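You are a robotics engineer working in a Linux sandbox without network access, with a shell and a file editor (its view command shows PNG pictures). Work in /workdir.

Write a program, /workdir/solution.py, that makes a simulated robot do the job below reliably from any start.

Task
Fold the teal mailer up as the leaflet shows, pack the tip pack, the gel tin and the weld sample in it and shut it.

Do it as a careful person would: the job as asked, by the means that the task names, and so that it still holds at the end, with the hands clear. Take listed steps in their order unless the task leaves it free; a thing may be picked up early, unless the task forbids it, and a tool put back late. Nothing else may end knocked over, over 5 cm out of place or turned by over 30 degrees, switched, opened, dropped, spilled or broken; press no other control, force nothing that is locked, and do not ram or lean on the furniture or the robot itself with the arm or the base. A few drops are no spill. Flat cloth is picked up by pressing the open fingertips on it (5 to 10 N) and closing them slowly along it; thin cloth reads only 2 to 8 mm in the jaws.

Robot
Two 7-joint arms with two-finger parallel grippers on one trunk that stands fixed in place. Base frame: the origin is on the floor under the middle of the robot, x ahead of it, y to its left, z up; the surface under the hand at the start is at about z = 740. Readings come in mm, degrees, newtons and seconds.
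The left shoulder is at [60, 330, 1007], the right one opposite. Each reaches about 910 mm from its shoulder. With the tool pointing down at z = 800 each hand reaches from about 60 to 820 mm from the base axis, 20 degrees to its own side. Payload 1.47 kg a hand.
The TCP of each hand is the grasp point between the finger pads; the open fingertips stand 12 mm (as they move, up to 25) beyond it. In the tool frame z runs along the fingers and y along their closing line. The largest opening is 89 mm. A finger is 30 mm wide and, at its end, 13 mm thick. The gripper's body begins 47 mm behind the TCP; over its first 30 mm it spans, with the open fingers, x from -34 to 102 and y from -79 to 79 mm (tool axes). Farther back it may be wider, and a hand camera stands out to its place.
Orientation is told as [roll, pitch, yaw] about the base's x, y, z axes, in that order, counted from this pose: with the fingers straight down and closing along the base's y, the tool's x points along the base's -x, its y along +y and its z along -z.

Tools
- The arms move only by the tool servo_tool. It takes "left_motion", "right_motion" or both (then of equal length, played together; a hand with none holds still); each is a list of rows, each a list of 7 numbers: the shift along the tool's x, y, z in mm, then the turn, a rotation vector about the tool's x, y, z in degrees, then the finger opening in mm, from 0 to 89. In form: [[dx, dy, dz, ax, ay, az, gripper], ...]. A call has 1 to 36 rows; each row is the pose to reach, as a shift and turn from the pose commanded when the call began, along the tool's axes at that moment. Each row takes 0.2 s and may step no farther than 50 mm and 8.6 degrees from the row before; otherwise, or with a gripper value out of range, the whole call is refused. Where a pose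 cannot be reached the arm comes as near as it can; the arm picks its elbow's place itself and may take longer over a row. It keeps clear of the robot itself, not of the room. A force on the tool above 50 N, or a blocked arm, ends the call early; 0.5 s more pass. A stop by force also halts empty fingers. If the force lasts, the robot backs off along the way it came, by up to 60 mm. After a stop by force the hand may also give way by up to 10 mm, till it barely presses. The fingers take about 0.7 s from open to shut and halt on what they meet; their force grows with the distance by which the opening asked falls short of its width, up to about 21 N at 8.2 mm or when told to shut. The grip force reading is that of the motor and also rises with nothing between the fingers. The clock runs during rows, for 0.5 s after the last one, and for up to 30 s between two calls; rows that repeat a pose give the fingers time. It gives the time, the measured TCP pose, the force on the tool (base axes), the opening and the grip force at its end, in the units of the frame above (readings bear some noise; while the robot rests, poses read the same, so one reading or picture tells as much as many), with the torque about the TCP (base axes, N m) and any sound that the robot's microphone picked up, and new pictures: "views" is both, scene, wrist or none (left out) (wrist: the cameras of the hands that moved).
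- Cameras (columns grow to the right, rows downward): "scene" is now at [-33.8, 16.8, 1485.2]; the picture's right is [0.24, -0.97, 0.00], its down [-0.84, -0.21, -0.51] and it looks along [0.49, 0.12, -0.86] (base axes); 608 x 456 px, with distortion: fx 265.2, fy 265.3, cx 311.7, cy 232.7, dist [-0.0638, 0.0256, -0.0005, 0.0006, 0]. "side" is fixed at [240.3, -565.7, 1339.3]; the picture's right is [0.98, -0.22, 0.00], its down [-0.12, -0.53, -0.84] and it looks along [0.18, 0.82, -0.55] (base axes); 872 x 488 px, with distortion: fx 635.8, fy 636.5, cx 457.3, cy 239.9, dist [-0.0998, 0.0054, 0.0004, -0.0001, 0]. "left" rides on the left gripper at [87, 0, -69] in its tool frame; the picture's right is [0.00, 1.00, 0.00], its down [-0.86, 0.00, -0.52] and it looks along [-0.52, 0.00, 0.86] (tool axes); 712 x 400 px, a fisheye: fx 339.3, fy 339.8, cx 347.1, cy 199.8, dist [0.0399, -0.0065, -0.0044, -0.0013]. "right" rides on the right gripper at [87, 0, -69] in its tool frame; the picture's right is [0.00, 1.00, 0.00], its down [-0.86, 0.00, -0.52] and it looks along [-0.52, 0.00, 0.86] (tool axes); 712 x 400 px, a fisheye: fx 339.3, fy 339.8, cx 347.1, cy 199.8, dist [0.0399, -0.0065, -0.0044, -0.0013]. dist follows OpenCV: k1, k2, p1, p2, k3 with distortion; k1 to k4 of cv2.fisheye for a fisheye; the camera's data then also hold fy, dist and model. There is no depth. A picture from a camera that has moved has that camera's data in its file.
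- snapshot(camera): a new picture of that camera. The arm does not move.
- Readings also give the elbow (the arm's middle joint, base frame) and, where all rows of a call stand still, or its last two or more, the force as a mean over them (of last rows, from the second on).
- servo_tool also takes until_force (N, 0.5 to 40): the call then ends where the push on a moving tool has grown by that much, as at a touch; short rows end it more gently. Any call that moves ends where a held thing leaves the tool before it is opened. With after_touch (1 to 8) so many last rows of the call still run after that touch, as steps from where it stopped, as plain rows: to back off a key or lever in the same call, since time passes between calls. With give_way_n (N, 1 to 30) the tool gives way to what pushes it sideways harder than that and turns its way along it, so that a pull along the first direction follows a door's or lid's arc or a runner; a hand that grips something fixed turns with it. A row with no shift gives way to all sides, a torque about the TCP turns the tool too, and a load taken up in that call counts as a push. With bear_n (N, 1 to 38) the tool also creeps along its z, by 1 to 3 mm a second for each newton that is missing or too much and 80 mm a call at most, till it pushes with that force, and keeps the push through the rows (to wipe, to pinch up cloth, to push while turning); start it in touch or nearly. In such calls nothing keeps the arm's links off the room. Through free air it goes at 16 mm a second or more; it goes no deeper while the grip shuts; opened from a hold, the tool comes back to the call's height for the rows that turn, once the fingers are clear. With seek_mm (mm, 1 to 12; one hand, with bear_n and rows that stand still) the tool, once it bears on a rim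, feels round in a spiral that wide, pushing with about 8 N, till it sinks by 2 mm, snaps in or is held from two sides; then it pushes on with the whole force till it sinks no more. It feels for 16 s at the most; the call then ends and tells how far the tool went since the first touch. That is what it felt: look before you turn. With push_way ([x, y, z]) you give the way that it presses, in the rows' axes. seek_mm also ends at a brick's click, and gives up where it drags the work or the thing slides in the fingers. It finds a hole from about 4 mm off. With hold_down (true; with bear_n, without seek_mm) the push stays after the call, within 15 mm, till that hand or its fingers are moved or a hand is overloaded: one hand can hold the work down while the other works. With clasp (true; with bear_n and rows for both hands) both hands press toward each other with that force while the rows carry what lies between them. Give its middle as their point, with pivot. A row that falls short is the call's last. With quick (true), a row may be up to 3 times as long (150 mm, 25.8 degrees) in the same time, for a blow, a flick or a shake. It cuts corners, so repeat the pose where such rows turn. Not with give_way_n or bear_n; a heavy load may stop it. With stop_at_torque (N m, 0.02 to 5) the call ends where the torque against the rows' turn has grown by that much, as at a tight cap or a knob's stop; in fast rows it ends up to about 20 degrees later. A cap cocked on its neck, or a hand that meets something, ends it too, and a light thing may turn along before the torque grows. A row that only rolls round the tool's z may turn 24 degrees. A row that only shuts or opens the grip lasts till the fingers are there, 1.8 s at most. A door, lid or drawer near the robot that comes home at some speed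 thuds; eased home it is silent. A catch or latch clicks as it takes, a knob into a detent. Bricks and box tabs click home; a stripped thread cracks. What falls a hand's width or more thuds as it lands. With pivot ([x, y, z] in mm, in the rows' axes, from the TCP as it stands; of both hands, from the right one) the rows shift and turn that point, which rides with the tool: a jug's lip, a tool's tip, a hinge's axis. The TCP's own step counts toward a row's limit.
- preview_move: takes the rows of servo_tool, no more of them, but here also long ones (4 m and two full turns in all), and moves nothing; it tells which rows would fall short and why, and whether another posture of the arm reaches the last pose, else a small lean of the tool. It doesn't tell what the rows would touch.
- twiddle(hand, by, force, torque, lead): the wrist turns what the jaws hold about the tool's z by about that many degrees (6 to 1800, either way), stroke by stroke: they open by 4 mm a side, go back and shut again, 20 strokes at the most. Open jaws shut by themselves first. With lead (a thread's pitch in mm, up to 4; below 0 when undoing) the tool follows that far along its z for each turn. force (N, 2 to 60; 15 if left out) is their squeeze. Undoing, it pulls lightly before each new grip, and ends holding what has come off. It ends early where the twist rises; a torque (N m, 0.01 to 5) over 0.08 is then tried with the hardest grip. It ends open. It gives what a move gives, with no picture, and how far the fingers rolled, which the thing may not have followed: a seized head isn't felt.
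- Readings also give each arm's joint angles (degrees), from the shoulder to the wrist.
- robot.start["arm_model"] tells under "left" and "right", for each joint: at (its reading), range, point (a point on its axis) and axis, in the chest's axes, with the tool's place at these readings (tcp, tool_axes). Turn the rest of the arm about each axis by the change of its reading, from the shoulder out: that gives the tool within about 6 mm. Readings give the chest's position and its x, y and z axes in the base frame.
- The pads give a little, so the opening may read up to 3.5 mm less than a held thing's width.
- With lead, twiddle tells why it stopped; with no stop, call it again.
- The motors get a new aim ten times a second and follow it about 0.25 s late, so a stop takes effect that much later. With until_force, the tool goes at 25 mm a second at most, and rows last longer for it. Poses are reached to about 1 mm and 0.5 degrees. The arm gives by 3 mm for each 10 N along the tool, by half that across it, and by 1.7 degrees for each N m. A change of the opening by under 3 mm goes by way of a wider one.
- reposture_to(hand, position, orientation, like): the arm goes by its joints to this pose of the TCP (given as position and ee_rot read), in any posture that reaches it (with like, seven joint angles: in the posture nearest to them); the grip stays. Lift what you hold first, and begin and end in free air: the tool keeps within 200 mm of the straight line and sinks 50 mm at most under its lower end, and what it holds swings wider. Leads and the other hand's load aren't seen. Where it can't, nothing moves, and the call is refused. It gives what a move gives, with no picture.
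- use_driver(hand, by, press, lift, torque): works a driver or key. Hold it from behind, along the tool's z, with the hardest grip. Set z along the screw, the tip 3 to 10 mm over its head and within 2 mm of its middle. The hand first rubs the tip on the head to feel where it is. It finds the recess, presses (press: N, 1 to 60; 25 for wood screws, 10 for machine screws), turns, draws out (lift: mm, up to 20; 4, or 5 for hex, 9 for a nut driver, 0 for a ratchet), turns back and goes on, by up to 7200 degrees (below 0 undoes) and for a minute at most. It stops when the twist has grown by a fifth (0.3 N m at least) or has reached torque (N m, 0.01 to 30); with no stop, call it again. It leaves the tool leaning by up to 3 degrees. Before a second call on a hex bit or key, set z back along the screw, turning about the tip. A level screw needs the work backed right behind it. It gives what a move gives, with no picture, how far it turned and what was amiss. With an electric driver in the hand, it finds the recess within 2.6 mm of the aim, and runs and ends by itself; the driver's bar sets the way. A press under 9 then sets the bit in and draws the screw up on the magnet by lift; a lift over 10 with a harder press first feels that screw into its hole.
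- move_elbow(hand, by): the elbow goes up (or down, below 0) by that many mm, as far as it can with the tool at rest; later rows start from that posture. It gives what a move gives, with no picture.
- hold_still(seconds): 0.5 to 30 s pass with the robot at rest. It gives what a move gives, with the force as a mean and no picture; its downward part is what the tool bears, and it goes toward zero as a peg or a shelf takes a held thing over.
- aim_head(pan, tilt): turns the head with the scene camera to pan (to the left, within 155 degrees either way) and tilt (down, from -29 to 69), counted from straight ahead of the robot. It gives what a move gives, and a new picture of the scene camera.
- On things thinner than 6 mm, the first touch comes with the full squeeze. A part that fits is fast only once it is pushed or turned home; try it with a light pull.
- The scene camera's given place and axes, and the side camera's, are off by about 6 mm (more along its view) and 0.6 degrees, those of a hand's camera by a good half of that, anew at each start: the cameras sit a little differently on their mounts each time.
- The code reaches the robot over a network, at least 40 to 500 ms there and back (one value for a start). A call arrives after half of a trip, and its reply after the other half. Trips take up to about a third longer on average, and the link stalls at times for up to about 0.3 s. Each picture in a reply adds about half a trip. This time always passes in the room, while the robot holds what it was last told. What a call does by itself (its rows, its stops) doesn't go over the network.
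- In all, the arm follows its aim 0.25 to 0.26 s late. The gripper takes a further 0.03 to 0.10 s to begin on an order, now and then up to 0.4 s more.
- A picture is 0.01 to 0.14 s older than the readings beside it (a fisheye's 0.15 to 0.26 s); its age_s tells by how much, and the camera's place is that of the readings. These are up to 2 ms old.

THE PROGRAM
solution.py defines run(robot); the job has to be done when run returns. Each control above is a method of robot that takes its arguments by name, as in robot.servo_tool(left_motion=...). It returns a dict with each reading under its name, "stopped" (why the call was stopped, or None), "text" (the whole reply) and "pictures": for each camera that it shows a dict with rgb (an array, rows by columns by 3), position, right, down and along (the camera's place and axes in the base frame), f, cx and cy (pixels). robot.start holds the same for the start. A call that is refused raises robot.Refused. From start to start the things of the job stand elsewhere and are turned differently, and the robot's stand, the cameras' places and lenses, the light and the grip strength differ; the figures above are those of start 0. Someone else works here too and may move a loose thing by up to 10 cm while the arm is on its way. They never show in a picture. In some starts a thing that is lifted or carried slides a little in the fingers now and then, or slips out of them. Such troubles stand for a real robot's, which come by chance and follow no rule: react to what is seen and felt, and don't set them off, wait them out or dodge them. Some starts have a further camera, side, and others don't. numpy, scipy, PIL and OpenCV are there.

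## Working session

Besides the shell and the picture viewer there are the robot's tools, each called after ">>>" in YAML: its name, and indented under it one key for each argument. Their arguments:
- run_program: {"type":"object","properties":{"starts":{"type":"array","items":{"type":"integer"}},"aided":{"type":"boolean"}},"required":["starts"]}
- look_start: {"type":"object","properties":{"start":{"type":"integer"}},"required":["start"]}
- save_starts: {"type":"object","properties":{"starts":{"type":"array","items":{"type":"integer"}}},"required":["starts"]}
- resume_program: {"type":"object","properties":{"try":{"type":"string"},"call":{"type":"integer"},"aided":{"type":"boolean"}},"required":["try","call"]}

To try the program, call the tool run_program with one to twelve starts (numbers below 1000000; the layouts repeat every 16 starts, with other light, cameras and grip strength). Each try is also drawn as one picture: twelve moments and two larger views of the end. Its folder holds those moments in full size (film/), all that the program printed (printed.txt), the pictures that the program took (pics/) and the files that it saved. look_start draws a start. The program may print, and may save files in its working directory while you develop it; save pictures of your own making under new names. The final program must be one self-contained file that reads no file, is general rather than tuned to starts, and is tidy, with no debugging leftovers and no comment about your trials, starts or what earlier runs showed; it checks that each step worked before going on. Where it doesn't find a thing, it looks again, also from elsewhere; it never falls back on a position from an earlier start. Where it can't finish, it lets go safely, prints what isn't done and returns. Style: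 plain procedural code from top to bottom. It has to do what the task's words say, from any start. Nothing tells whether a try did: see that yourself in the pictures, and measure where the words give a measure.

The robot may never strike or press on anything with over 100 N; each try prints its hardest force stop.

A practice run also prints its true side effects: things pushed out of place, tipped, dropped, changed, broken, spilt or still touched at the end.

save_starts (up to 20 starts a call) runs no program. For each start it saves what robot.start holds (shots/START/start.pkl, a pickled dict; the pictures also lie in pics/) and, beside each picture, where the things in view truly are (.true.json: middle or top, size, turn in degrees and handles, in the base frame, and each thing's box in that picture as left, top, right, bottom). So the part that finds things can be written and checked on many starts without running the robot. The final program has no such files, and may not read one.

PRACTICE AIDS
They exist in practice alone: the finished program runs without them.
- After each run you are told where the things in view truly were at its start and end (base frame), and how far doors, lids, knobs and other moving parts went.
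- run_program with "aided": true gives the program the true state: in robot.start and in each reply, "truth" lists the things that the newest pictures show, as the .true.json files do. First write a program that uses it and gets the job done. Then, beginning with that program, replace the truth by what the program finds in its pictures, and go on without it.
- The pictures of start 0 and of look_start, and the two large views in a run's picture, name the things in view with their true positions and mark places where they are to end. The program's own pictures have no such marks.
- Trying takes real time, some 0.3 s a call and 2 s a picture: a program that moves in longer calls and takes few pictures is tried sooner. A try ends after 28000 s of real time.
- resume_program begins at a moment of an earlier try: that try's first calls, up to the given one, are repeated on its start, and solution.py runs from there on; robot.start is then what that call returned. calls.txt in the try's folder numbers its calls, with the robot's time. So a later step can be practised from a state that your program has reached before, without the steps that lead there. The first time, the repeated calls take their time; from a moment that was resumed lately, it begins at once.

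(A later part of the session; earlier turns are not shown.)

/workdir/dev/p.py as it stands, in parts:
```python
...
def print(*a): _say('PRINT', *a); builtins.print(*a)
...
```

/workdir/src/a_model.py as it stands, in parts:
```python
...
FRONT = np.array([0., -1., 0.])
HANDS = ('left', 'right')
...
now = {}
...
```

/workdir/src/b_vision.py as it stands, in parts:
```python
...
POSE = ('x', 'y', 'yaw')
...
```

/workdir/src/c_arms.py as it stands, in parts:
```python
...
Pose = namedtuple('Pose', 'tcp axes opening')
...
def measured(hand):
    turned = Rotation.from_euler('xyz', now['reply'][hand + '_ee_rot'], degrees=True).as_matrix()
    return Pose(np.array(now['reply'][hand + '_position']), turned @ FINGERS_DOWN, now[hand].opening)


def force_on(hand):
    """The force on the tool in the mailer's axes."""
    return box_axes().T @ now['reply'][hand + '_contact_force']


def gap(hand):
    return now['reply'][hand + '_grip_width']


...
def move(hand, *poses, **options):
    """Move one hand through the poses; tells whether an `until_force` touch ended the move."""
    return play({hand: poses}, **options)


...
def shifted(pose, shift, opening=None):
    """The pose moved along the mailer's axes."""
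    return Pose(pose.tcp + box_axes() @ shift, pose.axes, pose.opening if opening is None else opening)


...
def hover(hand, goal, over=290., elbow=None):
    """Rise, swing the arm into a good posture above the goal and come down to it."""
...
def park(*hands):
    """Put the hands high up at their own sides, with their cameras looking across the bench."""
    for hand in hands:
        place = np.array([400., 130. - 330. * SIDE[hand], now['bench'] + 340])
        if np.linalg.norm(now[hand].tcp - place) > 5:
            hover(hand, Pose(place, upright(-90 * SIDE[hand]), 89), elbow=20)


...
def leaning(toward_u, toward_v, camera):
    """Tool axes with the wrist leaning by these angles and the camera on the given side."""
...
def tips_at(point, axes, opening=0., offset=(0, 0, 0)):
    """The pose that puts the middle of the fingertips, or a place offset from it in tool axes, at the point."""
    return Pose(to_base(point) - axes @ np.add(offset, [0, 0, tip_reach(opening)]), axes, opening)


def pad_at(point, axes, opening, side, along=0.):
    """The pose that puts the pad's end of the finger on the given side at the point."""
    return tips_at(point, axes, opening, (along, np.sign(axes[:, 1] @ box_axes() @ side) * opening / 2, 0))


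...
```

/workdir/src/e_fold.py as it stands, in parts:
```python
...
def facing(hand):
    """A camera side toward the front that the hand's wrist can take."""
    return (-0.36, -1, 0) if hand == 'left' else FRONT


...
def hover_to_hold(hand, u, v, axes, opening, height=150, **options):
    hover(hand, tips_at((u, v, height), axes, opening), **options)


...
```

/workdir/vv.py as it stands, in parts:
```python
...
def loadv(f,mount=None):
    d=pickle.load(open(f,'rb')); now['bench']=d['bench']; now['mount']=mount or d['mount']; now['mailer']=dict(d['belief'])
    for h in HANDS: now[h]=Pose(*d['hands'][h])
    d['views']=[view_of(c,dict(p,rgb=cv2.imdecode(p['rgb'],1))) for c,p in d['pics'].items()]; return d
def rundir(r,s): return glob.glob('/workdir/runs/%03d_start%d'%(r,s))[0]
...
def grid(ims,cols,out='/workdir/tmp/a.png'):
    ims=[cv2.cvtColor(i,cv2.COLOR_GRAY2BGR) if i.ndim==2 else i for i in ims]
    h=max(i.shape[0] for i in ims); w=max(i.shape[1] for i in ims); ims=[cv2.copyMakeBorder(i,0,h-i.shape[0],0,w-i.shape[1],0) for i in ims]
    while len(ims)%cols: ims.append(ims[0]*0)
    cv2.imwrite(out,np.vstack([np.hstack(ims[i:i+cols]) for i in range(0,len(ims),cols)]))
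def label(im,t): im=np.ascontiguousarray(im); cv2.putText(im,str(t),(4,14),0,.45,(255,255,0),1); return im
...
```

```bash
cd /workdir && sed -n '70,96p;135,158p' runs/070_start149/log.txt | cut -c1-200; awk '$2>172 && $2<206' runs/070_start149/calls.txt; sed -n '/^def choose_work_place/,$p' src/d_survey.py
```

```text
161 bear<drag l [-101  -46    4] F [-1  2  4] g 0.3 gf22 e3.5 x:443  
162 bear<drag r [86 23  4] F [2 1 7] g 0.0 gf22 e5.4   
164 drag<place_blank l [-102  -56    4] F [-1 -2  6] g 0.3 gf22 e0.0 x:438, y:254  stopped in row 5 (right hand): the force on the tool changed by as much as was asked; the commanded pose now lies on 
164 drag<place_blank r [85 17  4] F [1 0 2] g 0.0 gf23 e0.0   stopped in row 5 (right hand): the force on the tool changed by as much as was asked; the commanded pose now lies on the row's line, as fa
167 drag<place_blank l [-104  -74    4] F [0 1 1] g 0.3 gf22 e0.0 x:428, y:261  stopped in row 14 (right hand): the force on the tool changed by as much as was asked; the commanded pose now lies on th
167 drag<place_blank r [81  0  4] F [ 1 -1  1] g 0.0 gf22 e0.0   stopped in row 14 (right hand): the force on the tool changed by as much as was asked; the commanded pose now lies on the row's line, a
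168 drag<place_blank l [-104  -81    6] F [ 0  0 -1] g 0.3 gf22 e0.9   
168 drag<place_blank r [80  0  4] F [2 2 7] g 0.0 gf22 e5.9   
170 drag<place_blank l [-103  -81  155] F [ 0 -1  0] g 0.3 gf22 e1.3   
170 drag<place_blank r [ 82  -3 149] F [1 0 0] g 0.0 gf22 e2.5   
  look place_blank<achieve err [-0.3  0.2 -0.4] {} mis 0.00 {} 0s
== checkpoint place_blank 173.2 real 309 err [-0.3  0.2 -0.4] {}
175 hover<hover l [-96 -19 281] F [1 1 1] g 89.0 e2.5   
179 travel<hover l [-184  -76  328] F [0 0 0] g 89.0 e0.8   
  posture left [ 17 -26 -30 120 -13  84  82]
181 hover<hover r [100  46 278] F [-1  0  0] g 88.8 e1.9   
186 travel<hover r [454  89 328] F [0 0 0] g 88.8 e1.0   
  posture right [-115   28  146  120  -15   84  126]
187 hover<hover r [454  89 317] F [0 1 0] g 50.0 e0.9   
193 travel<hover r [ 45 -93 132] F [0 0 1] g 50.0 e0.9   
  posture right [ 41  40  37  81 -31  68   8]
195 hover<hover l [-184  -76  315] F [-1  0  1] g 0.1 gf20 e0.9   
200 travel<hover l [ 44  81 149] F [-1  0  0] g 0.1 gf20 e1.8   
  posture left [ 35  20 -37 107  35  84 -32]
  look look<look err [-0.2  0.7 -0.5] {} mis 0.00 {} 0s
204 press_on<raise_front l [45 80 78] F [ 0  0 -1] g 0.1 gf20 e0.8   
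207 press_on<raise_front l [45 80 13] F [-1  1  0] g 0.1 gf20 e1.2   
303 bear<press_on l [45 80  7] F [ 0 -6 20] g 0.1 gf22 e8.2   
304 catch_edge<raise_front r [ 45 -95  54] F [ 0 -1  1] g 50.2 e2.7   
307 catch_edge<raise_front r [ 45 -94   7] F [-1  0  0] g 50.2 e1.0 base:3, back wall:3  
308 settle<catch_edge r [ 45 -93   6] F [ 0 -1  0] g 50.2 e0.7   
309 catch_edge<raise_front r [ 45 -93   3] F [0 0 2] g 50.2 e1.6 base:1, back wall:1  
310 catch_edge<raise_front r [ 46 -90   3] F [ 0 -2  2] g 50.2 e2.9   
311 catch_edge<raise_front r [ 45 -86   3] F [-1 -2  3] g 50.3 e3.2   
312 catch_edge<raise_front r [ 45 -84   3] F [ 0 -2  4] g 50.3 e3.8   
313 catch_edge<raise_front r [ 45 -83   3] F [ 0 -4  4] g 50.3 gf2 e4.4   
315 catch_edge<raise_front r [ 45 -82   3] F [ 2 -5  4] g 50.8 gf3 e5.7   
316 catch_edge<raise_front r [ 45 -81   3] F [ 1 -6  4] g 51.0 gf3 e6.3 x:437  
317 catch_edge<raise_front r [ 45 -80   3] F [ 0 -8  5] g 51.0 gf4 e7.3   
323 raise_front<achieve r [ 43 -23 118] F [ 1 -3  2] g 50.8 gf3 e4.4 base:46, front wall:5, back wall:43, lid:3, x:444  
323 raise_front<achieve r [ 43 -23 118] F [ 1 -3  2] g 50.8 gf3 e4.4   
324 raise_front<achieve r [ 46 -48 126] F [0 1 0] g 49.9 e2.0 base:10, front wall:1, back wall:10, lid:0, x:442  
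325 raise_front<achieve r [ 44 -75  20] F [0 1 0] g 88.8 e2.5   
329 raise_front<achieve r [ 42  -1 110] F [ 1 -6  4] g 88.8 e7.7 base:43, front wall:5, back wall:42, x:453, y:260  
331 raise_front<achieve r [ 45 -13  83] F [-1  3  0] g 3.2 gf24 e2.9 base:34, front wall:55, back wall:34, x:455, y:256  
333 raise_front<achieve l [-35  81 169] F [1 0 0] g 0.1 gf22 e10.4 back wall:32, x:452, y:258  
336 raise_front<achieve r [ 41 -66  24] F [12 -1 28] g 2.6 gf24 e19.4 base:0, front wall:90, back wall:16, x:407, y:266, yaw:-103  
338 raise_front<achieve r [ 41 -66  26] F [0 0 1] g 49.5 e19.5 base:13, front wall:46, x:426, y:262  
340 raise_front<achieve r [ 44 -87 138] F [0 0 0] g 49.5 e1.4 base:15  
  look look<look err [-0.1  0.6 -0.1] {} mis 0.00 {'base': 17, 'front wall': 44, 'back wall': 17} 2s
== checkpoint raise_front 344.1 real 618 err [-0.1  0.6 -0.1] {}
94 173.2 s hold_still
95 175.2 s servo_tool
96 177.9 s reposture_to
97 179.1 s servo_tool
98 181.2 s servo_tool
99 184.7 s reposture_to
100 186.0 s servo_tool
101 187.4 s servo_tool
102 191.6 s reposture_to
103 193.4 s servo_tool
104 195.0 s servo_tool
105 200.1 s servo_tool
106 201.2 s hold_still
107 201.3 s snapshot
108 201.5 s snapshot
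109 203.6 s servo_tool
def choose_work_place():
    """The blank's pose that suits both arms and leaves room around it on the bench."""
    view = take_views('scene')[0]
    free = cv2.medianBlur(np.uint8((abs(colours(view)[0] - 1) < 0.4) | (from_above(view, 'teal') > 0.3)), 7)
    room = CELL * (cv2.distanceTransform(free, cv2.DIST_L2, 5) - cv2.distanceTransform(1 - free, cv2.DIST_L2, 5))
    needed = np.vstack([EDGE_PLACE, [(u, v, 0) for u in (-270, -240, 240) for v in (-40, 0, 40)]])

    def cost(place):
        points = needed @ turn(UP, place['yaw']).T + [place['x'], place['y'], 0]
        clearance = sample(room, ((points - CELLS[0, 0]) / CELL)[None, :, :2]).min()
        left, right = (np.hypot(*([place['x'], place['y']] - shoulder(hand)[:2])) for hand in HANDS)
        strain = max(0, 325 - left) + max(0, right - 695)
        return 5 * max(0, 22 - clearance) + 3 * strain + np.hypot(place['x'] - 380, place['y'] - 245)

    return min(({'x': x, 'y': y, 'yaw': bearing([x, y, 0] - shoulder('left')) - 92}
                for x in np.arange(350., 460, 5) for y in np.arange(180., 300, 5)), key=cost)


def drag_pose(hand, shift, angle, height):
    spun = turn(UP, angle)
    axes = spun @ turn((1, 0, 0), 12 * SIDE[hand]) @ upright(0)
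    tips = to_base(BLANK_MIDDLE) + shift + spun @ [0, -100 * SIDE[hand], CARD + 1.3 + height]
    return Pose(tips - tip_reach(0) * axes[:, 2], axes, 0)


def drag(shift, angle):
    """Slide and turn the flat blank under the fingertips of both hands, which it follows with some lag."""
    def at(hand, t, height):
        return drag_pose(hand, shift * (1.3 * t - 0.15), angle * 1.4 * (t - 0.5), height)

    play({hand: [at(hand, 0, 40)] for hand in HANDS})
    play({hand: [at(hand, 0, 3)] for hand in HANDS}, step=10)
    play({hand: [at(hand, 0, 0)] for hand in HANDS}, step=3)
    for t in (0, 1 / 3, 2 / 3):
        for hand in HANDS:
            bear(hand, 6)
        goals = {hand: [at(hand, t + 1 / 3, (now[hand].tcp - at(hand, t, 0).tcp)[2])] for hand in HANDS}
        for _ in range(4):
            if not play(goals, step=2, spin=1.2, until_force=12):
                break
    play({hand: [shifted(now[hand], 20 * UP), shifted(now[hand], 150 * UP)] for hand in HANDS})
    x, y, _ = to_base(BLANK_MIDDLE) + shift - turn(UP, angle) @ box_axes() @ BLANK_MIDDLE
    now['mailer'].update(x=x, y=y, yaw=wrap(now['mailer']['yaw'] + angle))


def place_blank():
    """Drag the blank to the work place. It is brought near before it is turned far."""
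    goal = now['work place'] = choose_work_place()
    middle = [goal['x'], goal['y'], now['bench']] + turn(UP, goal['yaw']) @ BLANK_MIDDLE
    for hand in HANDS:
        hover(hand, drag_pose(hand, 0, 0, 150))
    for _ in range(20):
        locate(take_views(*HANDS))
        shift, angle = middle - to_base(BLANK_MIDDLE), wrap(goal['yaw'] - now['mailer']['yaw'])
        distance = np.linalg.norm(shift)
        if distance < 16 and abs(angle) < 5:
            return
        drag(shift * min(1, 70 / distance), np.clip(angle, -32, 32) if distance < 70 else 0)
    raise Failed('the blank does not follow the fingers')
```

```bash
cd /workdir && sed -n '/^1002 slide_clear/,/^1046 travel/p' runs/070_start148/log.txt | cut -c1-200; cat > tmp/v.py <<'E'
exec(open('/workdir/vv.py').read())
ims=[]
for f in ('v1025_spot_item-spot_item','v1028_spot_item-spot_item','v1039_lay_in-lay_in','v1046_look-look'):
    d=loadv(rundir(70,148)+'/'+f+'.pkl')
    for v in d['views'][:2]: ims.append(label(cv2.resize(v['rgb'][:,:,::-1],(534,300)),f))
grid(ims,3)
E
python3 tmp/v.py
```

```text
1002 slide_clear<pick r [243  95 122] F [0 0 0] g 0.0 gf22 e1.5   
1005 hover<hover r [249  98 280] F [1 0 0] g 89.0 e1.7   
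1008 travel<hover r [389 127 328] F [1 0 1] g 89.0 e1.1   
  posture right [-116   27  147  120  -15   84  125]
  item tip pack scene [450.   9. 168.] ([452.0, 8.0, 748.0], 166.0, 0) score 0.86
1013 hover<hover r [389 127 320] F [ 0 -1  0] g 66.2 e0.9   
1020 travel<hover r [176  94 118] F [ 2 -1  0] g 66.2 e1.2   
  posture right [ -16   30   65  112  -32   58 -104]
  item tip pack right [450.   9. 165.] ([452.0, 8.0, 748.0], 166.0, 0) score 0.87
1024 pick<pack r [175  94  79] F [0 0 0] g 66.2 e2.5   
  item tip pack right [450.   9. 165.] ([452.0, 8.0, 748.0], 166.0, 0) score 0.84
1027 pick<pack r [177  90  36] F [ 0 -1 -2] g 66.2 e4.7 base:24, lid:5, right lid wing:-1, x:364, y:266, yaw:-101  
  item tip pack right [447.  12. 165.] ([452.0, 8.0, 748.0], 166.0, 0) score 0.66
1031 pick<pack r [174  89  34] F [0 0 0] g 66.2 e1.8 base:0, x:345, y:262, yaw:-106  
1033 pick<pack r [174  90   8] F [0 0 0] g 66.2 e0.8   
1035 pick<pack r [174  90   3] F [0 0 0] g 40.3 gf28 e0.9   
1036 pick<pack r [175  91  88] F [-1  0 -1] g 40.3 gf28 e1.1   
1037 lay_in<lay_in r [248  90  90] F [-1 -1  0] g 40.3 gf28 e3.2   
1039 travel<lay_in r [248  -9  91] F [ 0  0 -1] g 40.3 gf28 e2.6   
  look lay_in<lay_in err [ 0.7  0.7 -0.3] {'left front ear': -7, 'left back ear': -9, 'right front ear': -6, 'right back ear': -8, 'right wall top': -6} mis 0.00 {} 3s
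1046 travel<lay_in r [-37   0  91] F [-1 -1 -1] g 40.3 gf28 e3.5 right lid wing:0, x:360, y:373, yaw:-94  
```

```bash
cd /workdir && for s in 145 146 147; do echo == $s; grep -E "slide_clear|FORCE" runs/070_start$s/log.txt | grep -v "^.*hover<" | sed -E 's/g 0\.[0-9] gf[0-9]+ //; s/  */ /g; s/\[ /[/g; s/stopped in.*/stop/; s/slide_clear<pick//; s/bear<slide_clear/b/' | tr '\n' '|' | cut -c1-2200; echo; done; sed -n '/checkpoint fold_wing_left/,/the lid stands at 47/p' runs/070_start147/log.txt | grep -v "hover<\|posture" | cut -c1-190 | tail -32
```

```text
== 145
FORCE drop tip pack -5|FORCE drop gel tin 125|1226  r [123 5 37] F [0 2 0] e2.4 LIM [-122 -24 176 118 -158 -2 53] |1228  r [123 3 25] F [-1 0 0] e0.0 LIM [-121 -25 176 117 -162 -1 57] stop|1229 b r [123 4 25] F [-1 0 2] e1.7 LIM [-121 -25 176 118 -162 0 57] |1230 b r [123 4 25] F [0 0 4] e2.8 LIM [-122 -25 176 118 -162 0 57] |1233  r [177 3 25] F [-2 0 4] e2.7 LIM [-122 -18 177 129 -175 4 70] |1234  r [238 3 119] F [0 0 0] e3.1 LIM [-121 3 172 137 -176 -9 68] |FORCE near weld sample 136 55 39|

== 146
FORCE drop tip pack 45|FORCE drop gel tin 125|1191  r [132 -4 34] F [1 0 1] e1.1 LIM [-119 -21 174 123 -148 1 45] |1193  r [131 -3 25] F [1 0 0] e0.0 LIM [-121 -22 176 123 -149 2 46] stop|1194 b r [131 -3 25] F [1 0 2] e1.5 LIM [-121 -22 176 123 -149 2 46] |1195 b r [131 -3 25] F [0 -1 6] e2.5 LIM [-122 -22 177 123 -150 2 47] |1198  r [184 -2 25] F [-3 0 5] e3.4 LIM [-121 -15 177 133 -164 6 60] |1200  r [248 -3 121] F [-1 0 1] e2.0 |FORCE near weld sample 134 -10 27|1399  r [133 -9 35] F [1 0 0] e1.1 LIM [-116 -20 172 124 -148 1 46] |1401  r [133 -9 26] F [0 -1 0] e0.0 LIM [-118 -22 174 124 -150 2 48] stop|1402 b r [133 -9 26] F [-1 -1 2] e1.8 LIM [-118 -22 174 124 -150 2 48] |1403 b r [133 -9 26] F [1 -1 6] e2.7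 LIM [-119 -22 175 124 -150 2 48] |1406  r [177 -9 26] F [-1 1 5] e2.7 LIM [-121 -16 177 132 -159 5 56] |1408  r [239 -9 122] F [0 1 1] e1.2 |

== 147
FORCE drop tip pack 105|991  r [127 -1 35] F [0 -1 0] e0.8 |993  r [126 -1 24] F [0 0 0] e0.0 stop|993 b r [126 -1 24] F [1 0 3] e1.6 |994 b r [127 -1 24] F [1 0 7] e2.2 |997  r [179 -1 24] F [-3 0 6] e2.6 |998  r [240 1 119] F [0 2 -1] e3.2 |FORCE near gel tin 124 -10 -19|1188  r [126 -13 35] F [0 0 0] e1.9 |1190  r [127 -12 25] F [1 -1 0] e0.0 stop|1191 b r [126 -13 25] F [2 0 3] e1.9 |1192 b r [126 -13 25] F [2 -1 4] e2.6 |1194  r [180 -12 25] F [-1 -1 4] e3.4 |1196  r [243 -13 121] F [0 0 0] e2.2 |FORCE drop weld sample 125|1358  r [120 -1 34] F [0 0 1] e1.5 |1359  r [119 -2 22] F [1 0 0] e0.0 stop|1360 b r [119 -1 22] F [1 -1 3] e1.7 |1361 b r [119 -1 22] F [1 -2 6] e2.2 |1364  r [185 -1 20] F [-1 0 0] e1.4 |1366  r [243 -3 118] F [0 1 0] e2.7 |1423  r [121 1 33] F [0 1 0] e2.5 |1425  r [120 0 22] F [0 1 1] e0.0 stop|1426 b r [120 0 22] F [0 0 2] e1.5 |1426 b r [120 0 22] F [1 0 7] e2.4 |1430  r [187 0 18] F [-1 0 0] e2.4 |1431  r [246 1 120] F [0 0 0] e2.1 |1493  r [118 -1 34] F [-1 0 1] e2.2 |1495  r [120 0 22] F [0 0 0] e0.0 stop|1496 b r [121 0 21] F [0 1 0] e0.7 |1497 b r [122 0 19] F [1 0 1] e1.7 |1498 b r [121 -1 18] F [0 -1 2] e1.1 |1499 b r [120 -1 18] F [1 0 4] e2.1 |1500 b r [120 0 18] F [3 -1 4] e2.7 |1503  r [184 0 18] F [-2 0 3] e2.9 |1504  r [246 -3 115] F [-1 1 0] e3.8 |

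1686 travel<hover r [455  82 328] F [-1 -1  0] g 88.4 e0.9   
1694 travel<hover r [171 -20 203] F [0 0 0] g 88.4 e2.8   
1700 travel<hover l [-76 125 139] F [0 0 0] g 88.7 e1.8   
  look look<look err [1.1 0.8 0.6] {'left front ear': -9, 'left back ear': -12, 'right front ear': -9, 'right back ear': -14, 'right wall top': -13} mis 0.07 {'back wall': 86, 'lid': 0, 'tuc
1709 shut_lid<achieve l [-18  83  28] F [-2  1  3] g 90.0 e2.9   
1710 shut_lid<achieve l [-15  69  29] F [-1  2  2] g 89.7 e1.5   
  look look<look err [1.2 1.  0.7] {'left front ear': -9, 'left back ear': -12, 'left wall top': -7, 'right front ear': -9, 'right back ear': -13, 'right wall top': -13} mis 0.04 {'back wall
1720 travel<hover r [100  61 244] F [ 0 -1  0] g 40.0 e1.4   
1721 crease_tuck<shut_lid r [ 42  57 186] F [0 0 1] g 40.0 e2.5   
1723 crease_tuck<shut_lid r [ 42  58 186] F [-2  0  0] g 2.8 gf25 e2.0 lid:1, tuck flap:0  
1727 crease_tuck<shut_lid r [ 42  30 161] F [ 1 -2  0] g 3.2 gf25 e2.0 tuck flap:90  
1733 crease_tuck<shut_lid r [100  -9 213] F [0 0 0] g 30.0 e2.6   
1739 travel<hover r [  1  42 253] F [ 1 -1  1] g 31.8 e3.2 tuck flap:49  
1740 bend_tuck_in<shut_lid l [-15  64  29] F [1 2 2] g 89.8 e1.6 x:424  
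  look look<look err [ 1.5 -0.9 -0.2] {'left front ear': -9, 'left back ear': -12, 'left wall top': -7, 'right front ear': -9, 'right back ear': -13, 'right wall top': -13} mis 0.01 {'back w
1745 bend_tuck_in<shut_lid r [  0  43 195] F [ 0 -1  2] g 31.8 e0.4 lid:-1, tuck flap:54  
1749 bend_tuck_in<shut_lid r [ -2  -6 132] F [-3 -4  8] g 35.8 gf3 e8.5 lid:34, tuck flap:100  
1750 steer_tuck_down<shut_lid r [ -1 -16 118] F [-2 -5  7] g 35.8 e7.9 lid:44, tuck flap:106  
1752 steer_tuck_down<shut_lid r [ -2 -18 106] F [-2 -7  7] g 36.2 e9.3 lid:50, tuck flap:117  
1754 steer_tuck_down<shut_lid r [ -1 -27  80] F [-3 -6  4] g 36.2 e7.0 lid:67  
1756 shut_lid<achieve r [  1 -45  80] F [ 0 -6  2] g 60.4 e3.1 front wall:83, back wall:88, lid:64, tuck flap:94, y:259  
1758 shut_lid<achieve r [  2 -56  69] F [-1 -1  3] g 70.9 e2.8 back wall:91, lid:79, tuck flap:61, left wall top:77  
1759 bear<shut_lid r [  2 -56  67] F [0 0 3] g 70.9 e2.3 tuck flap:59  
1759 bear<shut_lid r [  1 -55  63] F [1 0 3] g 71.0 e2.0 lid:81, tuck flap:53  
1760 bear<shut_lid r [  0 -54  60] F [0 1 4] g 71.6 e2.7 tuck flap:49  
1761 bear<shut_lid r [  0 -53  58] F [0 1 5] g 72.1 gf2 e3.8 lid:83, tuck flap:45  
1762 bear<shut_lid r [  0 -52  55] F [-1  2  5] g 73.4 gf2 e4.4   
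1766 shut_lid<achieve r [  1 -54  73] F [1 0 2] g 71.2 e1.5 lid:79, tuck flap:51  
1767 shut_lid<achieve r [  2 -55 192] F [ 0 -1 -1] g 70.3 e1.4 lid:50  
1770 shut_lid<achieve l [-78 127 139] F [-1  0  0] g 88.8 e1.9   
  look look<look err [ 1.  -0.1  0.8] {'tuck flap': 37, 'left front ear': -10, 'left back ear': -12, 'left wall top': -6, 'right front ear': -9, 'right back ear': -14, 'right wall top': -13}
PRINT Trouble with shutting the lid: the lid stands at 47 degrees.
```

```bash
cd /workdir && for f in runs/06[79]*/log.txt runs/070*/log.txt; do echo "$(echo $f | cut -d/ -f2) $(grep -E 'steer_tuck_down<|shut_lid<achieve r' $f | sed -n '2,5p' | sed -E 's/^[0-9]+ [a-z_<]+ r //; s/g [0-9.]+ (gf[0-9]+ )?e[0-9.]+//; s/  */ /g; s/\[ /[/g; s/ wall//g; s/tuck flap/t/g; s/left |right //g; s/,//g; s/stopped in.*/stop/' | tr '\n' '|')"; done | cut -c1-250
```

```text
067_start104 [0 -17 104] F [1 -4 6] lid:48 t:117 |[0 -22 91] F [3 -3 6] lid:58 |[0 -27 80] F [0 -3 5] lid:68 t:113 |[1 -41 80] F [0 1 4] lid:74 t:99 x:377 |
067_start114 [-1 -16 104] F [0 -2 4] lid:47 t:118 |[-1 -21 92] F [1 -4 6] lid:56 |[-1 -26 81] F [1 -4 4] lid:67 t:115 x:380 |[0 -42 79] F [0 1 3] lid:75 t:100 x:376 |
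067_start115 [0 -17 105] F [0 -3 6] lid:46 t:119 |[-1 -22 91] F [-1 -2 5] lid:57 t:121 |[-1 -27 79] F [1 -2 5] lid:68 t:118 |[1 -41 77] F [2 0 4] lid:76 t:101 |
067_start116 
067_start117 [0 -18 104] F [-1 -2 5] lid:48 t:116 |[0 -22 92] F [1 -2 6] lid:58 |[0 -27 80] F [0 -3 4] lid:68 t:113 x:430 |[1 -42 78] F [0 1 2] lid:76 t:99 x:427 |
067_start119 [-1 -15 103] F [2 -3 5] lid:48 t:118 x:430 |[-1 -15 103] F [2 -3 5] |[-1 -21 92] F [3 -4 6] lid:58 |[-1 -26 80] F [2 -4 6] lid:69 t:114 |
067_start120 [-1 -18 104] F [2 -4 6] lid:48 t:114 y:280 |[-2 -22 93] F [-1 -2 5] lid:57 t:117 x:384 |[-1 -26 81] F [0 -3 6] lid:67 t:114 |[2 -42 80] F [0 1 3] lid:74 t:101 x:381 |
067_start121 [-1 -16 106] F [0 -3 4] lid:47 t:116 |[-1 -23 94] F [-1 -3 6] lid:57 t:114 |[0 -27 81] F [1 -4 6] lid:67 t:111 x:378 |[1 -41 80] F [-1 1 2] front:85 lid:74 t:99 x:375 |
067_start123 [-1 -16 104] F [0 -2 4] lid:48 t:117 x:384 |[-1 -21 93] F [2 -3 6] lid:57 |[-1 -26 81] F [1 -4 5] lid:68 t:114 |[1 -40 79] F [1 1 3] lid:75 t:99 x:382 |
067_start124 [-1 -18 105] F [2 -4 6] lid:48 t:115 |[-2 -23 92] F [1 -3 5] lid:58 |[0 -27 80] F [0 -2 4] lid:69 t:113 x:378 |[0 -42 79] F [1 1 2] lid:76 t:98 x:375 |
067_start125 [0 -16 104] F [1 -3 5] lid:48 t:115 x:381 |[0 -21 93] F [2 -4 6] lid:57 |[0 -27 80] F [2 -5 5] lid:69 t:112 |[0 -41 79] F [2 0 5] front:86 lid:75 t:99 x:378 |
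067_start126 [-1 -18 105] F [0 -4 6] lid:47 t:113 |[-1 -22 92] F [1 -4 6] lid:58 t:115 x:392 |[-1 -26 80] F [1 -3 4] lid:69 t:111 |[1 -42 79] F [0 2 3] front:88 lid:75 t:100 x:389 |
069_start134 [0 -17 105] F [1 -3 5] lid:48 t:114 |[0 -28 81] F [1 -5 5] lid:68 t:111 x:386 |[1 -42 80] F [0 1 2] front:86 lid:74 t:100 x:382 |[0 -55 68] F [-1 1 4] lid:85 t:93 x:379 yaw:-110 |
069_start135 [0 -16 105] F [-1 -2 6] lid:46 t:118 |[0 -27 80] F [0 -2 3] lid:68 t:115 x:419 |[0 -44 79] F [1 -1 4] lid:75 t:102 x:415 |[0 -52 69] F [-1 2 3] front:89 lid:84 t:95 x:413 y:276 |
069_start140 [1 -17 104] F [1 -3 5] lid:49 t:113 x:374 |[1 -28 80] F [0 -4 4] lid:69 t:109 |[1 -41 79] F [-1 1 2] front:87 lid:75 t:100 x:371 |[0 -53 68] F [0 2 3] lid:85 t:94 x:367 y:237 |
069_start141 [0 -15 102] F [1 -3 6] lid:48 t:122 x:363 |[0 -15 102] F [1 -3 6] |[0 -25 79] F [0 -3 5] lid:68 t:118 |[0 -40 79] F [1 0 2] lid:75 t:100 |
069_start142 [-1 -17 104] F [-2 -2 5] lid:48 t:116 |[-1 -28 78] F [0 -2 4] lid:71 t:111 x:376 |[2 -41 79] F [0 1 3] lid:76 t:100 x:374 |[0 -56 68] F [0 0 2] lid:87 t:93 |
069_start143 [-1 -18 106] F [-2 -7 7] lid:50 t:114 |[0 -28 78] F [0 -5 4] lid:68 t:108 x:381 y:278 |[2 -45 79] F [0 -4 4] lid:65 t:68 yaw:-101 |[2 -56 67] F [2 -2 3] back:88 lid:74 t:63 |
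070_start144 
070_start145 [-1 -13 104] F [0 -3 4] lid:47 t:118 x:390 |[-1 -13 104] F [0 -3 4] |[-1 -23 80] F [1 -2 5] lid:68 |[-1 -42 77] F [1 -1 2] lid:77 t:98 x:385 |
070_start146 [0 -16 105] F [2 -3 5] lid:48 t:116 |[-1 -26 81] F [1 -5 6] lid:68 t:114 |[2 -41 79] F [2 1 3] lid:74 t:102 x:373 |[0 -55 68] F [1 2 3] lid:85 t:94 x:370 y:249 |
070_start147 [-2 -18 106] F [-2 -7 7] lid:50 t:117 |[-1 -27 80] F [-3 -6 4] lid:67 |[1 -45 80] F [0 -6 2] front:83 back:88 lid:64 t:94 y:259 |[2 -56 69] F [-1 -1 3] back:91 lid:79 t:61 top:77 |
070_start148 
070_start149 
```

```bash
cd /workdir && cat > dev/air.py <<'E'

class _Spy:
    def __init__(s, r): s.r = r
    def __getattr__(s, n): return getattr(s.r, n)
    def reposture_to(s, **k):
        try: return s.r.reposture_to(**k)
        except s.r.Refused as e: print('   REFUSED', k['hand'], str(e)[:300]); raise
def run(robot):
    now.update(robot=_Spy(robot), reply=robot.start, mailer=dict.fromkeys(POSE, 0.), bench=740., clicks=0, locked=set(), tried=set())
    for hand in HANDS:
        now[hand] = Pose(None, None, min(89., gap(hand))); now[hand] = measured(hand)
    J = lambda h: np.round(now['reply'][h + '_joint angles']).astype(int).tolist()
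    k = int(abs(robot.start['left_position'][0] * 10)) % 1000
    print('key', k)
    holder = (45, 80, leaning(-30, 15, -FRONT), 0)
    for x, y, yaw in ((428, 261, -103), (435, 266, -101), (440, 245, -104), (425, 275, -100)):
        now['mailer'].update(x=x, y=y, yaw=yaw)
        holder = (45, 80, leaning(-30, 15, -FRONT), 0); axes = leaning(0, -6, (-1, 0, 0))
        for order in ('rl', 'lr'):
            park(*HANDS)
            for h in order:
                if h == 'r': hover('right', pad_at((45, -118, 130), axes, 50, FRONT))
                else: hover_to_hold('left', *holder, elbow=35)
            print(x, y, order, J('right'), J('left'))
    now['mailer'].update(x=385, y=240, yaw=-107); now['bench'] = 790
    park(*HANDS); s = -1; hand = 'left'
    hover('right', tips_at((54, -10, 3), leaning(12, 0, FRONT)), 200)
    behind = leaning(25 * s, -21, facing(hand))
    hover(hand, tips_at((170 * s, 0, 120), behind), elbow=0)
    for u, lean in ((54, 12), (47, 10), (42, 10), (40, 6), (34, 6), (28, 4)):
        move('right', tips_at((u, -10, 3), leaning(lean, 0, FRONT)))
        for name, pose in (('back', tips_at((-65, 16, 18), behind)), ('front', tips_at((-66, -17, 16), leaning(-15, 0, facing(hand))))):
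            try: move(hand, shifted(pose, (-40, 0, 0)), pose, step=10)
            except Failed as e: print(e)
            print(u, lean, name, re.findall('would meet[^)]*', now['reply']['text']), force_on('right').round())
            move(hand, shifted(pose, (-60, 0, 0)))
E
./mk air.py
```

```text
(no output)
```

>>> run_program:
  starts: [149,135]
  aided: true

```text
start 149: the program ran to its end; ended at 299 s after 138 calls; force stops 0; side effects: none; picture: runs/071_start149/film.png
truly, at the start (base frame, mm): teal mailer middle [478.0, 233.0, 741.0], turned -109.0 degrees; tip pack middle [380.0, -85.0, 748.0], turned 45.0 degrees; teal mailer inside top [482.0, 232.0, 743.0], turned -109.0 degrees; gel tin middle [481.0, -25.0, 749.0], turned -89.0 degrees; weld sample middle [571.0, -97.0, 749.0], turned -123.0 degrees; teal mailer right inner wall middle [419.0, 56.0, 741.0], turned to -0.0 degrees (shut 90.0, open 0.0); teal mailer right wall top middle [429.0, 86.0, 741.0], turned to -0.0 degrees (shut 90.0, open 0.0); teal mailer right back ear middle [517.0, 101.0, 741.0], turned to 0.0 degrees (shut 90.0, open 0.0); teal mailer right outer wall middle [439.0, 117.0, 741.0], turned to -0.0 degrees (shut 90.0, open 0.0); teal mailer left wall top middle [527.0, 380.0, 741.0], turned to -0.0 degrees (shut 90.0, open 0.0); teal mailer left outer wall middle [517.0, 349.0, 741.0], turned to -0.0 degrees (shut 90.0, open 0.0); teal mailer left inner wall middle [537.0, 410.0, 741.0], turned to -0.0 degrees (shut 90.0, open 0.0); teal mailer left front ear middle [439.0, 365.0, 741.0], turned to -0.0 degrees (shut 90.0, open 0.0); teal mailer right lid wing middle [597.0, 84.0, 741.0], turned to 0.0 degrees (shut 90.0, open 0.0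); teal mailer left back ear middle [589.0, 314.0, 741.0], turned to 0.0 degrees (shut 90.0, open 0.0); teal mailer right front ear middle [367.0, 151.0, 741.0], turned to -0.0 degrees (shut 90.0, open 0.0)
truly, at the end (base frame, mm): teal mailer middle [478.0, 233.0, 741.0], turned -109.0 degrees; tip pack middle [380.0, -85.0, 748.0], turned 45.0 degrees; teal mailer inside top [482.0, 232.0, 743.0], turned -109.0 degrees; gel tin middle [481.0, -25.0, 749.0], turned -89.0 degrees; weld sample middle [571.0, -97.0, 749.0], turned -123.0 degrees; teal mailer left front ear middle [439.0, 365.0, 741.0], turned to -0.0 degrees (shut 90.0, open 0.0); teal mailer front wall middle [402.0, 258.0, 741.0], turned to 0.0 degrees (shut 90.0, open 0.0); teal mailer right front ear middle [367.0, 151.0, 741.0], turned to -0.0 degrees (shut 90.0, open 0.0); teal mailer left outer wall middle [517.0, 349.0, 741.0], turned to -0.0 degrees (shut 90.0, open 0.0); teal mailer right outer wall middle [439.0, 117.0, 741.0], turned to -0.0 degrees (shut 90.0, open 0.0); teal mailer left wall top middle [527.0, 380.0, 741.0], turned to -0.0 degrees (shut 90.0, open 0.0); teal mailer left inner wall middle [537.0, 410.0, 741.0], turned to -0.0 degrees (shut 90.0, open 0.0); teal mailer right wall top middle [429.0, 86.0, 741.0], turned to -0.0 degrees (shut 90.0, open 0.0); teal mailer right inner wall middle [419.0, 56.0, 741.0], turned to -0.0 degrees (shut 90.0, open 0.0); teal mailer back wall middle [554.0, 207.0, 741.0], turned to -0.0 degrees (shut 90.0, open 0.0); teal mailer right back ear middle [517.0, 101.0, 741.0], turned to 0.0 degrees (shut 90.0, open 0.0)
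truly, parts that move: teal mailer right inner wall turns from 90 (shut) to 0 (open) degrees: -0 at the start, -0 to -0 on the way, -0 at the end; teal mailer right wall top turns from 90 (shut) to 0 (open) degrees: -0 at the start, -0 to -0 on the way, -0 at the end; teal mailer right back ear turns from 90 (shut) to 0 (open) degrees: 0 at the start, 0 to 0 on the way, 0 at the end; teal mailer right outer wall turns from 90 (shut) to 0 (open) degrees: -0 at the start, -0 to -0 on the way, -0 at the end; teal mailer left wall top turns from 90 (shut) to 0 (open) degrees: -0 at the start, -0 to -0 on the way, -0 at the end; teal mailer left outer wall turns from 90 (shut) to 0 (open) degrees: -0 at the start, -0 to -0 on the way, -0 at the end; teal mailer left inner wall turns from 90 (shut) to 0 (open) degrees: -0 at the start, -0 to -0 on the way, -0 at the end; teal mailer left front ear turns from 90 (shut) to 0 (open) degrees: -0 at the start, -0 to -0 on the way, -0 at the end
key 952
428 261 rl [40, 39, 37, 82, -31, 68, 6] [-56, 35, 70, 109, -4, 72, -1]
428 261 lr [40, 39, 38, 82, -31, 68, 7] [-57, 35, 70, 110, -4, 72, -1]
435 266 rl [40, 40, 37, 80, -31, 68, 3] [-57, 36, 69, 108, -4, 72, 0]
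435 266 lr [42, 39, 35, 81, -29, 67, 3] [-57, 35, 69, 109, -3, 72, -1]
440 245 rl [38, 37, 37, 85, -30, 67, 6] [-51, 36, 67, 106, -3, 73, -1]
440 245 lr [38, 37, 37, 84, -30, 67, 6] [-51, 36, 67, 106, -3, 73, 0]
425 275 rl [41, 41, 38, 80, -32, 68, 4] [-60, 35, 72, 110, -4, 72, 0]
425 275 lr [42, 40, 36, 80, -31, 68, 4] [-60, 34, 71, 111, -3, 72, -1]
54 12 back [] [ 0. -0.  1.]
54 12 front [] [-0. -0. -0.]
47 10 back [] [ 0.  0. -0.]
47 10 front [] [-0.  0. -1.]
42 10 back [] [ 0. -1. -0.]
42 10 front [] [ 1. -0.  1.]
40 6 back [] [0. 0. 0.]
40 6 front [] [ 0. -0.  1.]
34 6 back [] [-1. -1. -0.]
34 6 front [] [-0. -0.  1.]
28 4 back [] [-0. -0. -0.]
28 4 front [] [0. 1. 1.]

start 135: the program ran to its end; ended at 347 s after 138 calls; force stops 0; side effects: none; picture: runs/071_start135/film.png
truly, at the start (base frame, mm): teal mailer middle [548.0, 218.0, 741.0], turned 52.0 degrees; tip pack middle [649.0, -30.0, 748.0], turned -74.0 degrees; teal mailer inside top [545.0, 220.0, 743.0], turned 52.0 degrees; gel tin middle [398.0, -109.0, 749.0], turned -41.0 degrees; weld sample middle [563.0, -55.0, 749.0], turned -126.0 degrees; teal mailer left back ear middle [416.0, 179.0, 741.0], turned to 0.0 degrees (shut 90.0, open 0.0); teal mailer left lid wing middle [359.0, 236.0, 741.0], turned to 0.0 degrees (shut 90.0, open 0.0); teal mailer back wall middle [485.0, 268.0, 741.0], turned to -0.0 degrees (shut 90.0, open 0.0); teal mailer lid middle [423.0, 317.0, 741.0], turned to -0.0 degrees (shut 90.0, open 0.0); teal mailer left outer wall middle [472.0, 122.0, 741.0], turned to -0.0 degrees (shut 90.0, open 0.0); teal mailer left wall top middle [452.0, 96.0, 741.0], turned to -0.0 degrees (shut 90.0, open 0.0); teal mailer left inner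 wall middle [432.0, 72.0, 741.0], turned to -0.0 degrees (shut 90.0, open 0.0); teal mailer tuck flap middle [364.0, 364.0, 741.0], turned to -0.0 degrees (shut 90.0, open 0.0); teal mailer left front ear middle [540.0, 80.0, 741.0], turned to -0.0 degrees (shut 90.0, open 0.0); teal mailer right lid wing middle [487.0, 398.0, 741.0], turned to 0.0 degrees (shut 90.0, open 0.0); teal mailer right back ear middle [556.0, 355.0, 741.0], turned to 0.0 degrees (shut 90.0, open 0.0)
truly, at the end (base frame, mm): teal mailer middle [548.0, 218.0, 741.0], turned 52.0 degrees; tip pack middle [649.0, -30.0, 748.0], turned -74.0 degrees; teal mailer inside top [545.0, 220.0, 743.0], turned 52.0 degrees; gel tin middle [398.0, -109.0, 749.0], turned -41.0 degrees; weld sample middle [563.0, -55.0, 749.0], turned -126.0 degrees; teal mailer left lid wing middle [359.0, 236.0, 741.0], turned to 0.0 degrees (shut 90.0, open 0.0); teal mailer left back ear middle [416.0, 179.0, 741.0], turned to 0.0 degrees (shut 90.0, open 0.0); teal mailer tuck flap middle [364.0, 364.0, 741.0], turned to -0.0 degrees (shut 90.0, open 0.0); teal mailer lid middle [423.0, 317.0, 741.0], turned to -0.0 degrees (shut 90.0, open 0.0); teal mailer right lid wing middle [487.0, 398.0, 741.0], turned to 0.0 degrees (shut 90.0, open 0.0); teal mailer back wall middle [485.0, 268.0, 741.0], turned to -0.0 degrees (shut 90.0, open 0.0); teal mailer left outer wall middle [472.0, 122.0, 741.0], turned to -0.0 degrees (shut 90.0, open 0.0); teal mailer left wall top middle [452.0, 96.0, 741.0], turned to -0.0 degrees (shut 90.0, open 0.0); teal mailer right back ear middle [556.0, 355.0, 741.0], turned to 0.0 degrees (shut 90.0, open 0.0); teal mailer left inner wall middle [432.0, 72.0, 741.0], turned to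 -0.0 degrees (shut 90.0, open 0.0); teal mailer left front ear middle [540.0, 80.0, 741.0], turned to -0.0 degrees (shut 90.0, open 0.0)
truly, parts that move: teal mailer left back ear turns from 90 (shut) to 0 (open) degrees: 0 at the start, 0 to 0 on the way, 0 at the end; teal mailer left lid wing turns from 90 (shut) to 0 (open) degrees: 0 at the start, 0 to 0 on the way, 0 at the end; teal mailer back wall turns from 90 (shut) to 0 (open) degrees: -0 at the start, -0 to -0 on the way, -0 at the end; teal mailer lid turns from 90 (shut) to 0 (open) degrees: -0 at the start, -0 to -0 on the way, -0 at the end; teal mailer left outer wall turns from 90 (shut) to 0 (open) degrees: -0 at the start, -0 to -0 on the way, -0 at the end; teal mailer left wall top turns from 90 (shut) to 0 (open) degrees: -0 at the start, -0 to -0 on the way, -0 at the end; teal mailer left inner wall turns from 90 (shut) to 0 (open) degrees: -0 at the start, -0 to -0 on the way, -0 at the end; teal mailer tuck flap turns from 90 (shut) to 0 (open) degrees: -0 at the start, -0 to -0 on the way, -0 at the end
key 94
428 261 rl [42, 39, 36, 81, -30, 68, 6] [-57, 34, 70, 110, -3, 72, -1]
428 261 lr [40, 39, 37, 81, -31, 68, 6] [-58, 35, 71, 110, -4, 72, -1]
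435 266 rl [41, 40, 36, 80, -30, 68, 3] [-57, 35, 69, 108, -3, 72, -1]
435 266 lr [41, 39, 36, 80, -30, 68, 3] [-57, 36, 69, 108, -4, 72, -1]
440 245 rl [38, 37, 37, 84, -30, 67, 6] [-51, 36, 67, 106, -3, 72, 0]
440 245 lr [38, 38, 38, 84, -31, 67, 6] [-51, 35, 67, 106, -3, 72, -1]
425 275 rl [41, 40, 38, 80, -32, 69, 4] [-61, 35, 72, 111, -4, 72, 0]
425 275 lr [42, 41, 37, 79, -31, 69, 4] [-62, 34, 73, 112, -4, 70, 0]
54 12 back [] [ 0. -0.  1.]
54 12 front [] [ 0.  0. -1.]
47 10 back [] [1. 1. 0.]
47 10 front [] [1. 0. 0.]
42 10 back [] [-0. -0.  0.]
42 10 front [] [-0.  0.  1.]
40 6 back [] [0. 1. 1.]
40 6 front [] [ 1. -1.  0.]
34 6 back [] [-0. -1.  0.]
34 6 front [] [-0. -0. -0.]
28 4 back [] [ 0. -0. -0.]
28 4 front [] [0. 0. 1.]
```

```bash
cd /workdir && python3 - <<'E'
import glob,re,collections
C=collections.Counter(); tot=0
for r in sorted(glob.glob('runs/06[5-79]*')+glob.glob('runs/070*')):
    try: L=open(r+'/log.txt').read().split('\n')
    except Exception: continue
    rep=[float(l.split()[1]) for l in open(r+'/calls.txt') if 'reposture' in l]
    stage='start'; t0=None
    for i,l in enumerate(L):
        if 'checkpoint' in l: stage=l.split()[2]
        if re.match(r'\d+ hover<hover',l): t0=float(l.split()[0])
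        if l.startswith('  posture'):
            t1=float(L[i-1].split()[0]); tot+=1
            if not any(t0-.6<=t<=t1+.6 for t in rep): C[stage,l.split()[1]]+=1; print(r[5:],stage,l,L[i-1][:50])
print(tot,C)
E
```

```text
065_start91 fold_wing_left   posture left [-142   33  137  119  -22   88   91] 1452 travel<hover l [-201   15  329] F [-1  0  0] Traceback (most recent call last):
  File "<stdin>", line 12, in <module>
ValueError: could not convert string to float: 'OTHER'
```

```bash
cd /workdir && python3 - <<'E'
import glob,re,collections
C=collections.Counter(); tot=0
for r in sorted(glob.glob('runs/06[5-79]*')+glob.glob('runs/070*')):
    try: L=open(r+'/log.txt').read().split('\n')
    except Exception: continue
    rep=[float(l.split()[1]) for l in open(r+'/calls.txt') if 'reposture' in l]
    stage='start'; t0=None
    for i,l in enumerate(L):
        if 'checkpoint' in l: stage=l.split()[2]
        if re.match(r'\d+ ',l): t1=float(l.split()[0])
        if re.match(r'\d+ hover<hover',l): t0=t1
        if l.startswith('  posture'):
            tot+=1
            if not any(t0-.6<=t<=t1+.6 for t in rep): C[stage,l.split()[1]]+=1; print(r[5:],stage,l,L[i-1][:50])
print(tot,C)
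E
```

```text
065_start91 fold_wing_left   posture left [-142   33  137  119  -22   88   91] 1452 travel<hover l [-201   15  329] F [-1  0  0] 
070_start147 pack_tippack   posture right [-67 -56  52 116  42 102  69] 1067 travel<hover r [451  87 329] F [ 0 -1  0] g 8
070_start149 place_blank   posture left [ 35  20 -37 107  35  84 -32] 200 travel<hover l [ 44  81 149] F [-1  0  0] g 0.
3499 Counter({('fold_wing_left', 'left'): 1, ('pack_tippack', 'right'): 1, ('place_blank', 'left'): 1})
```

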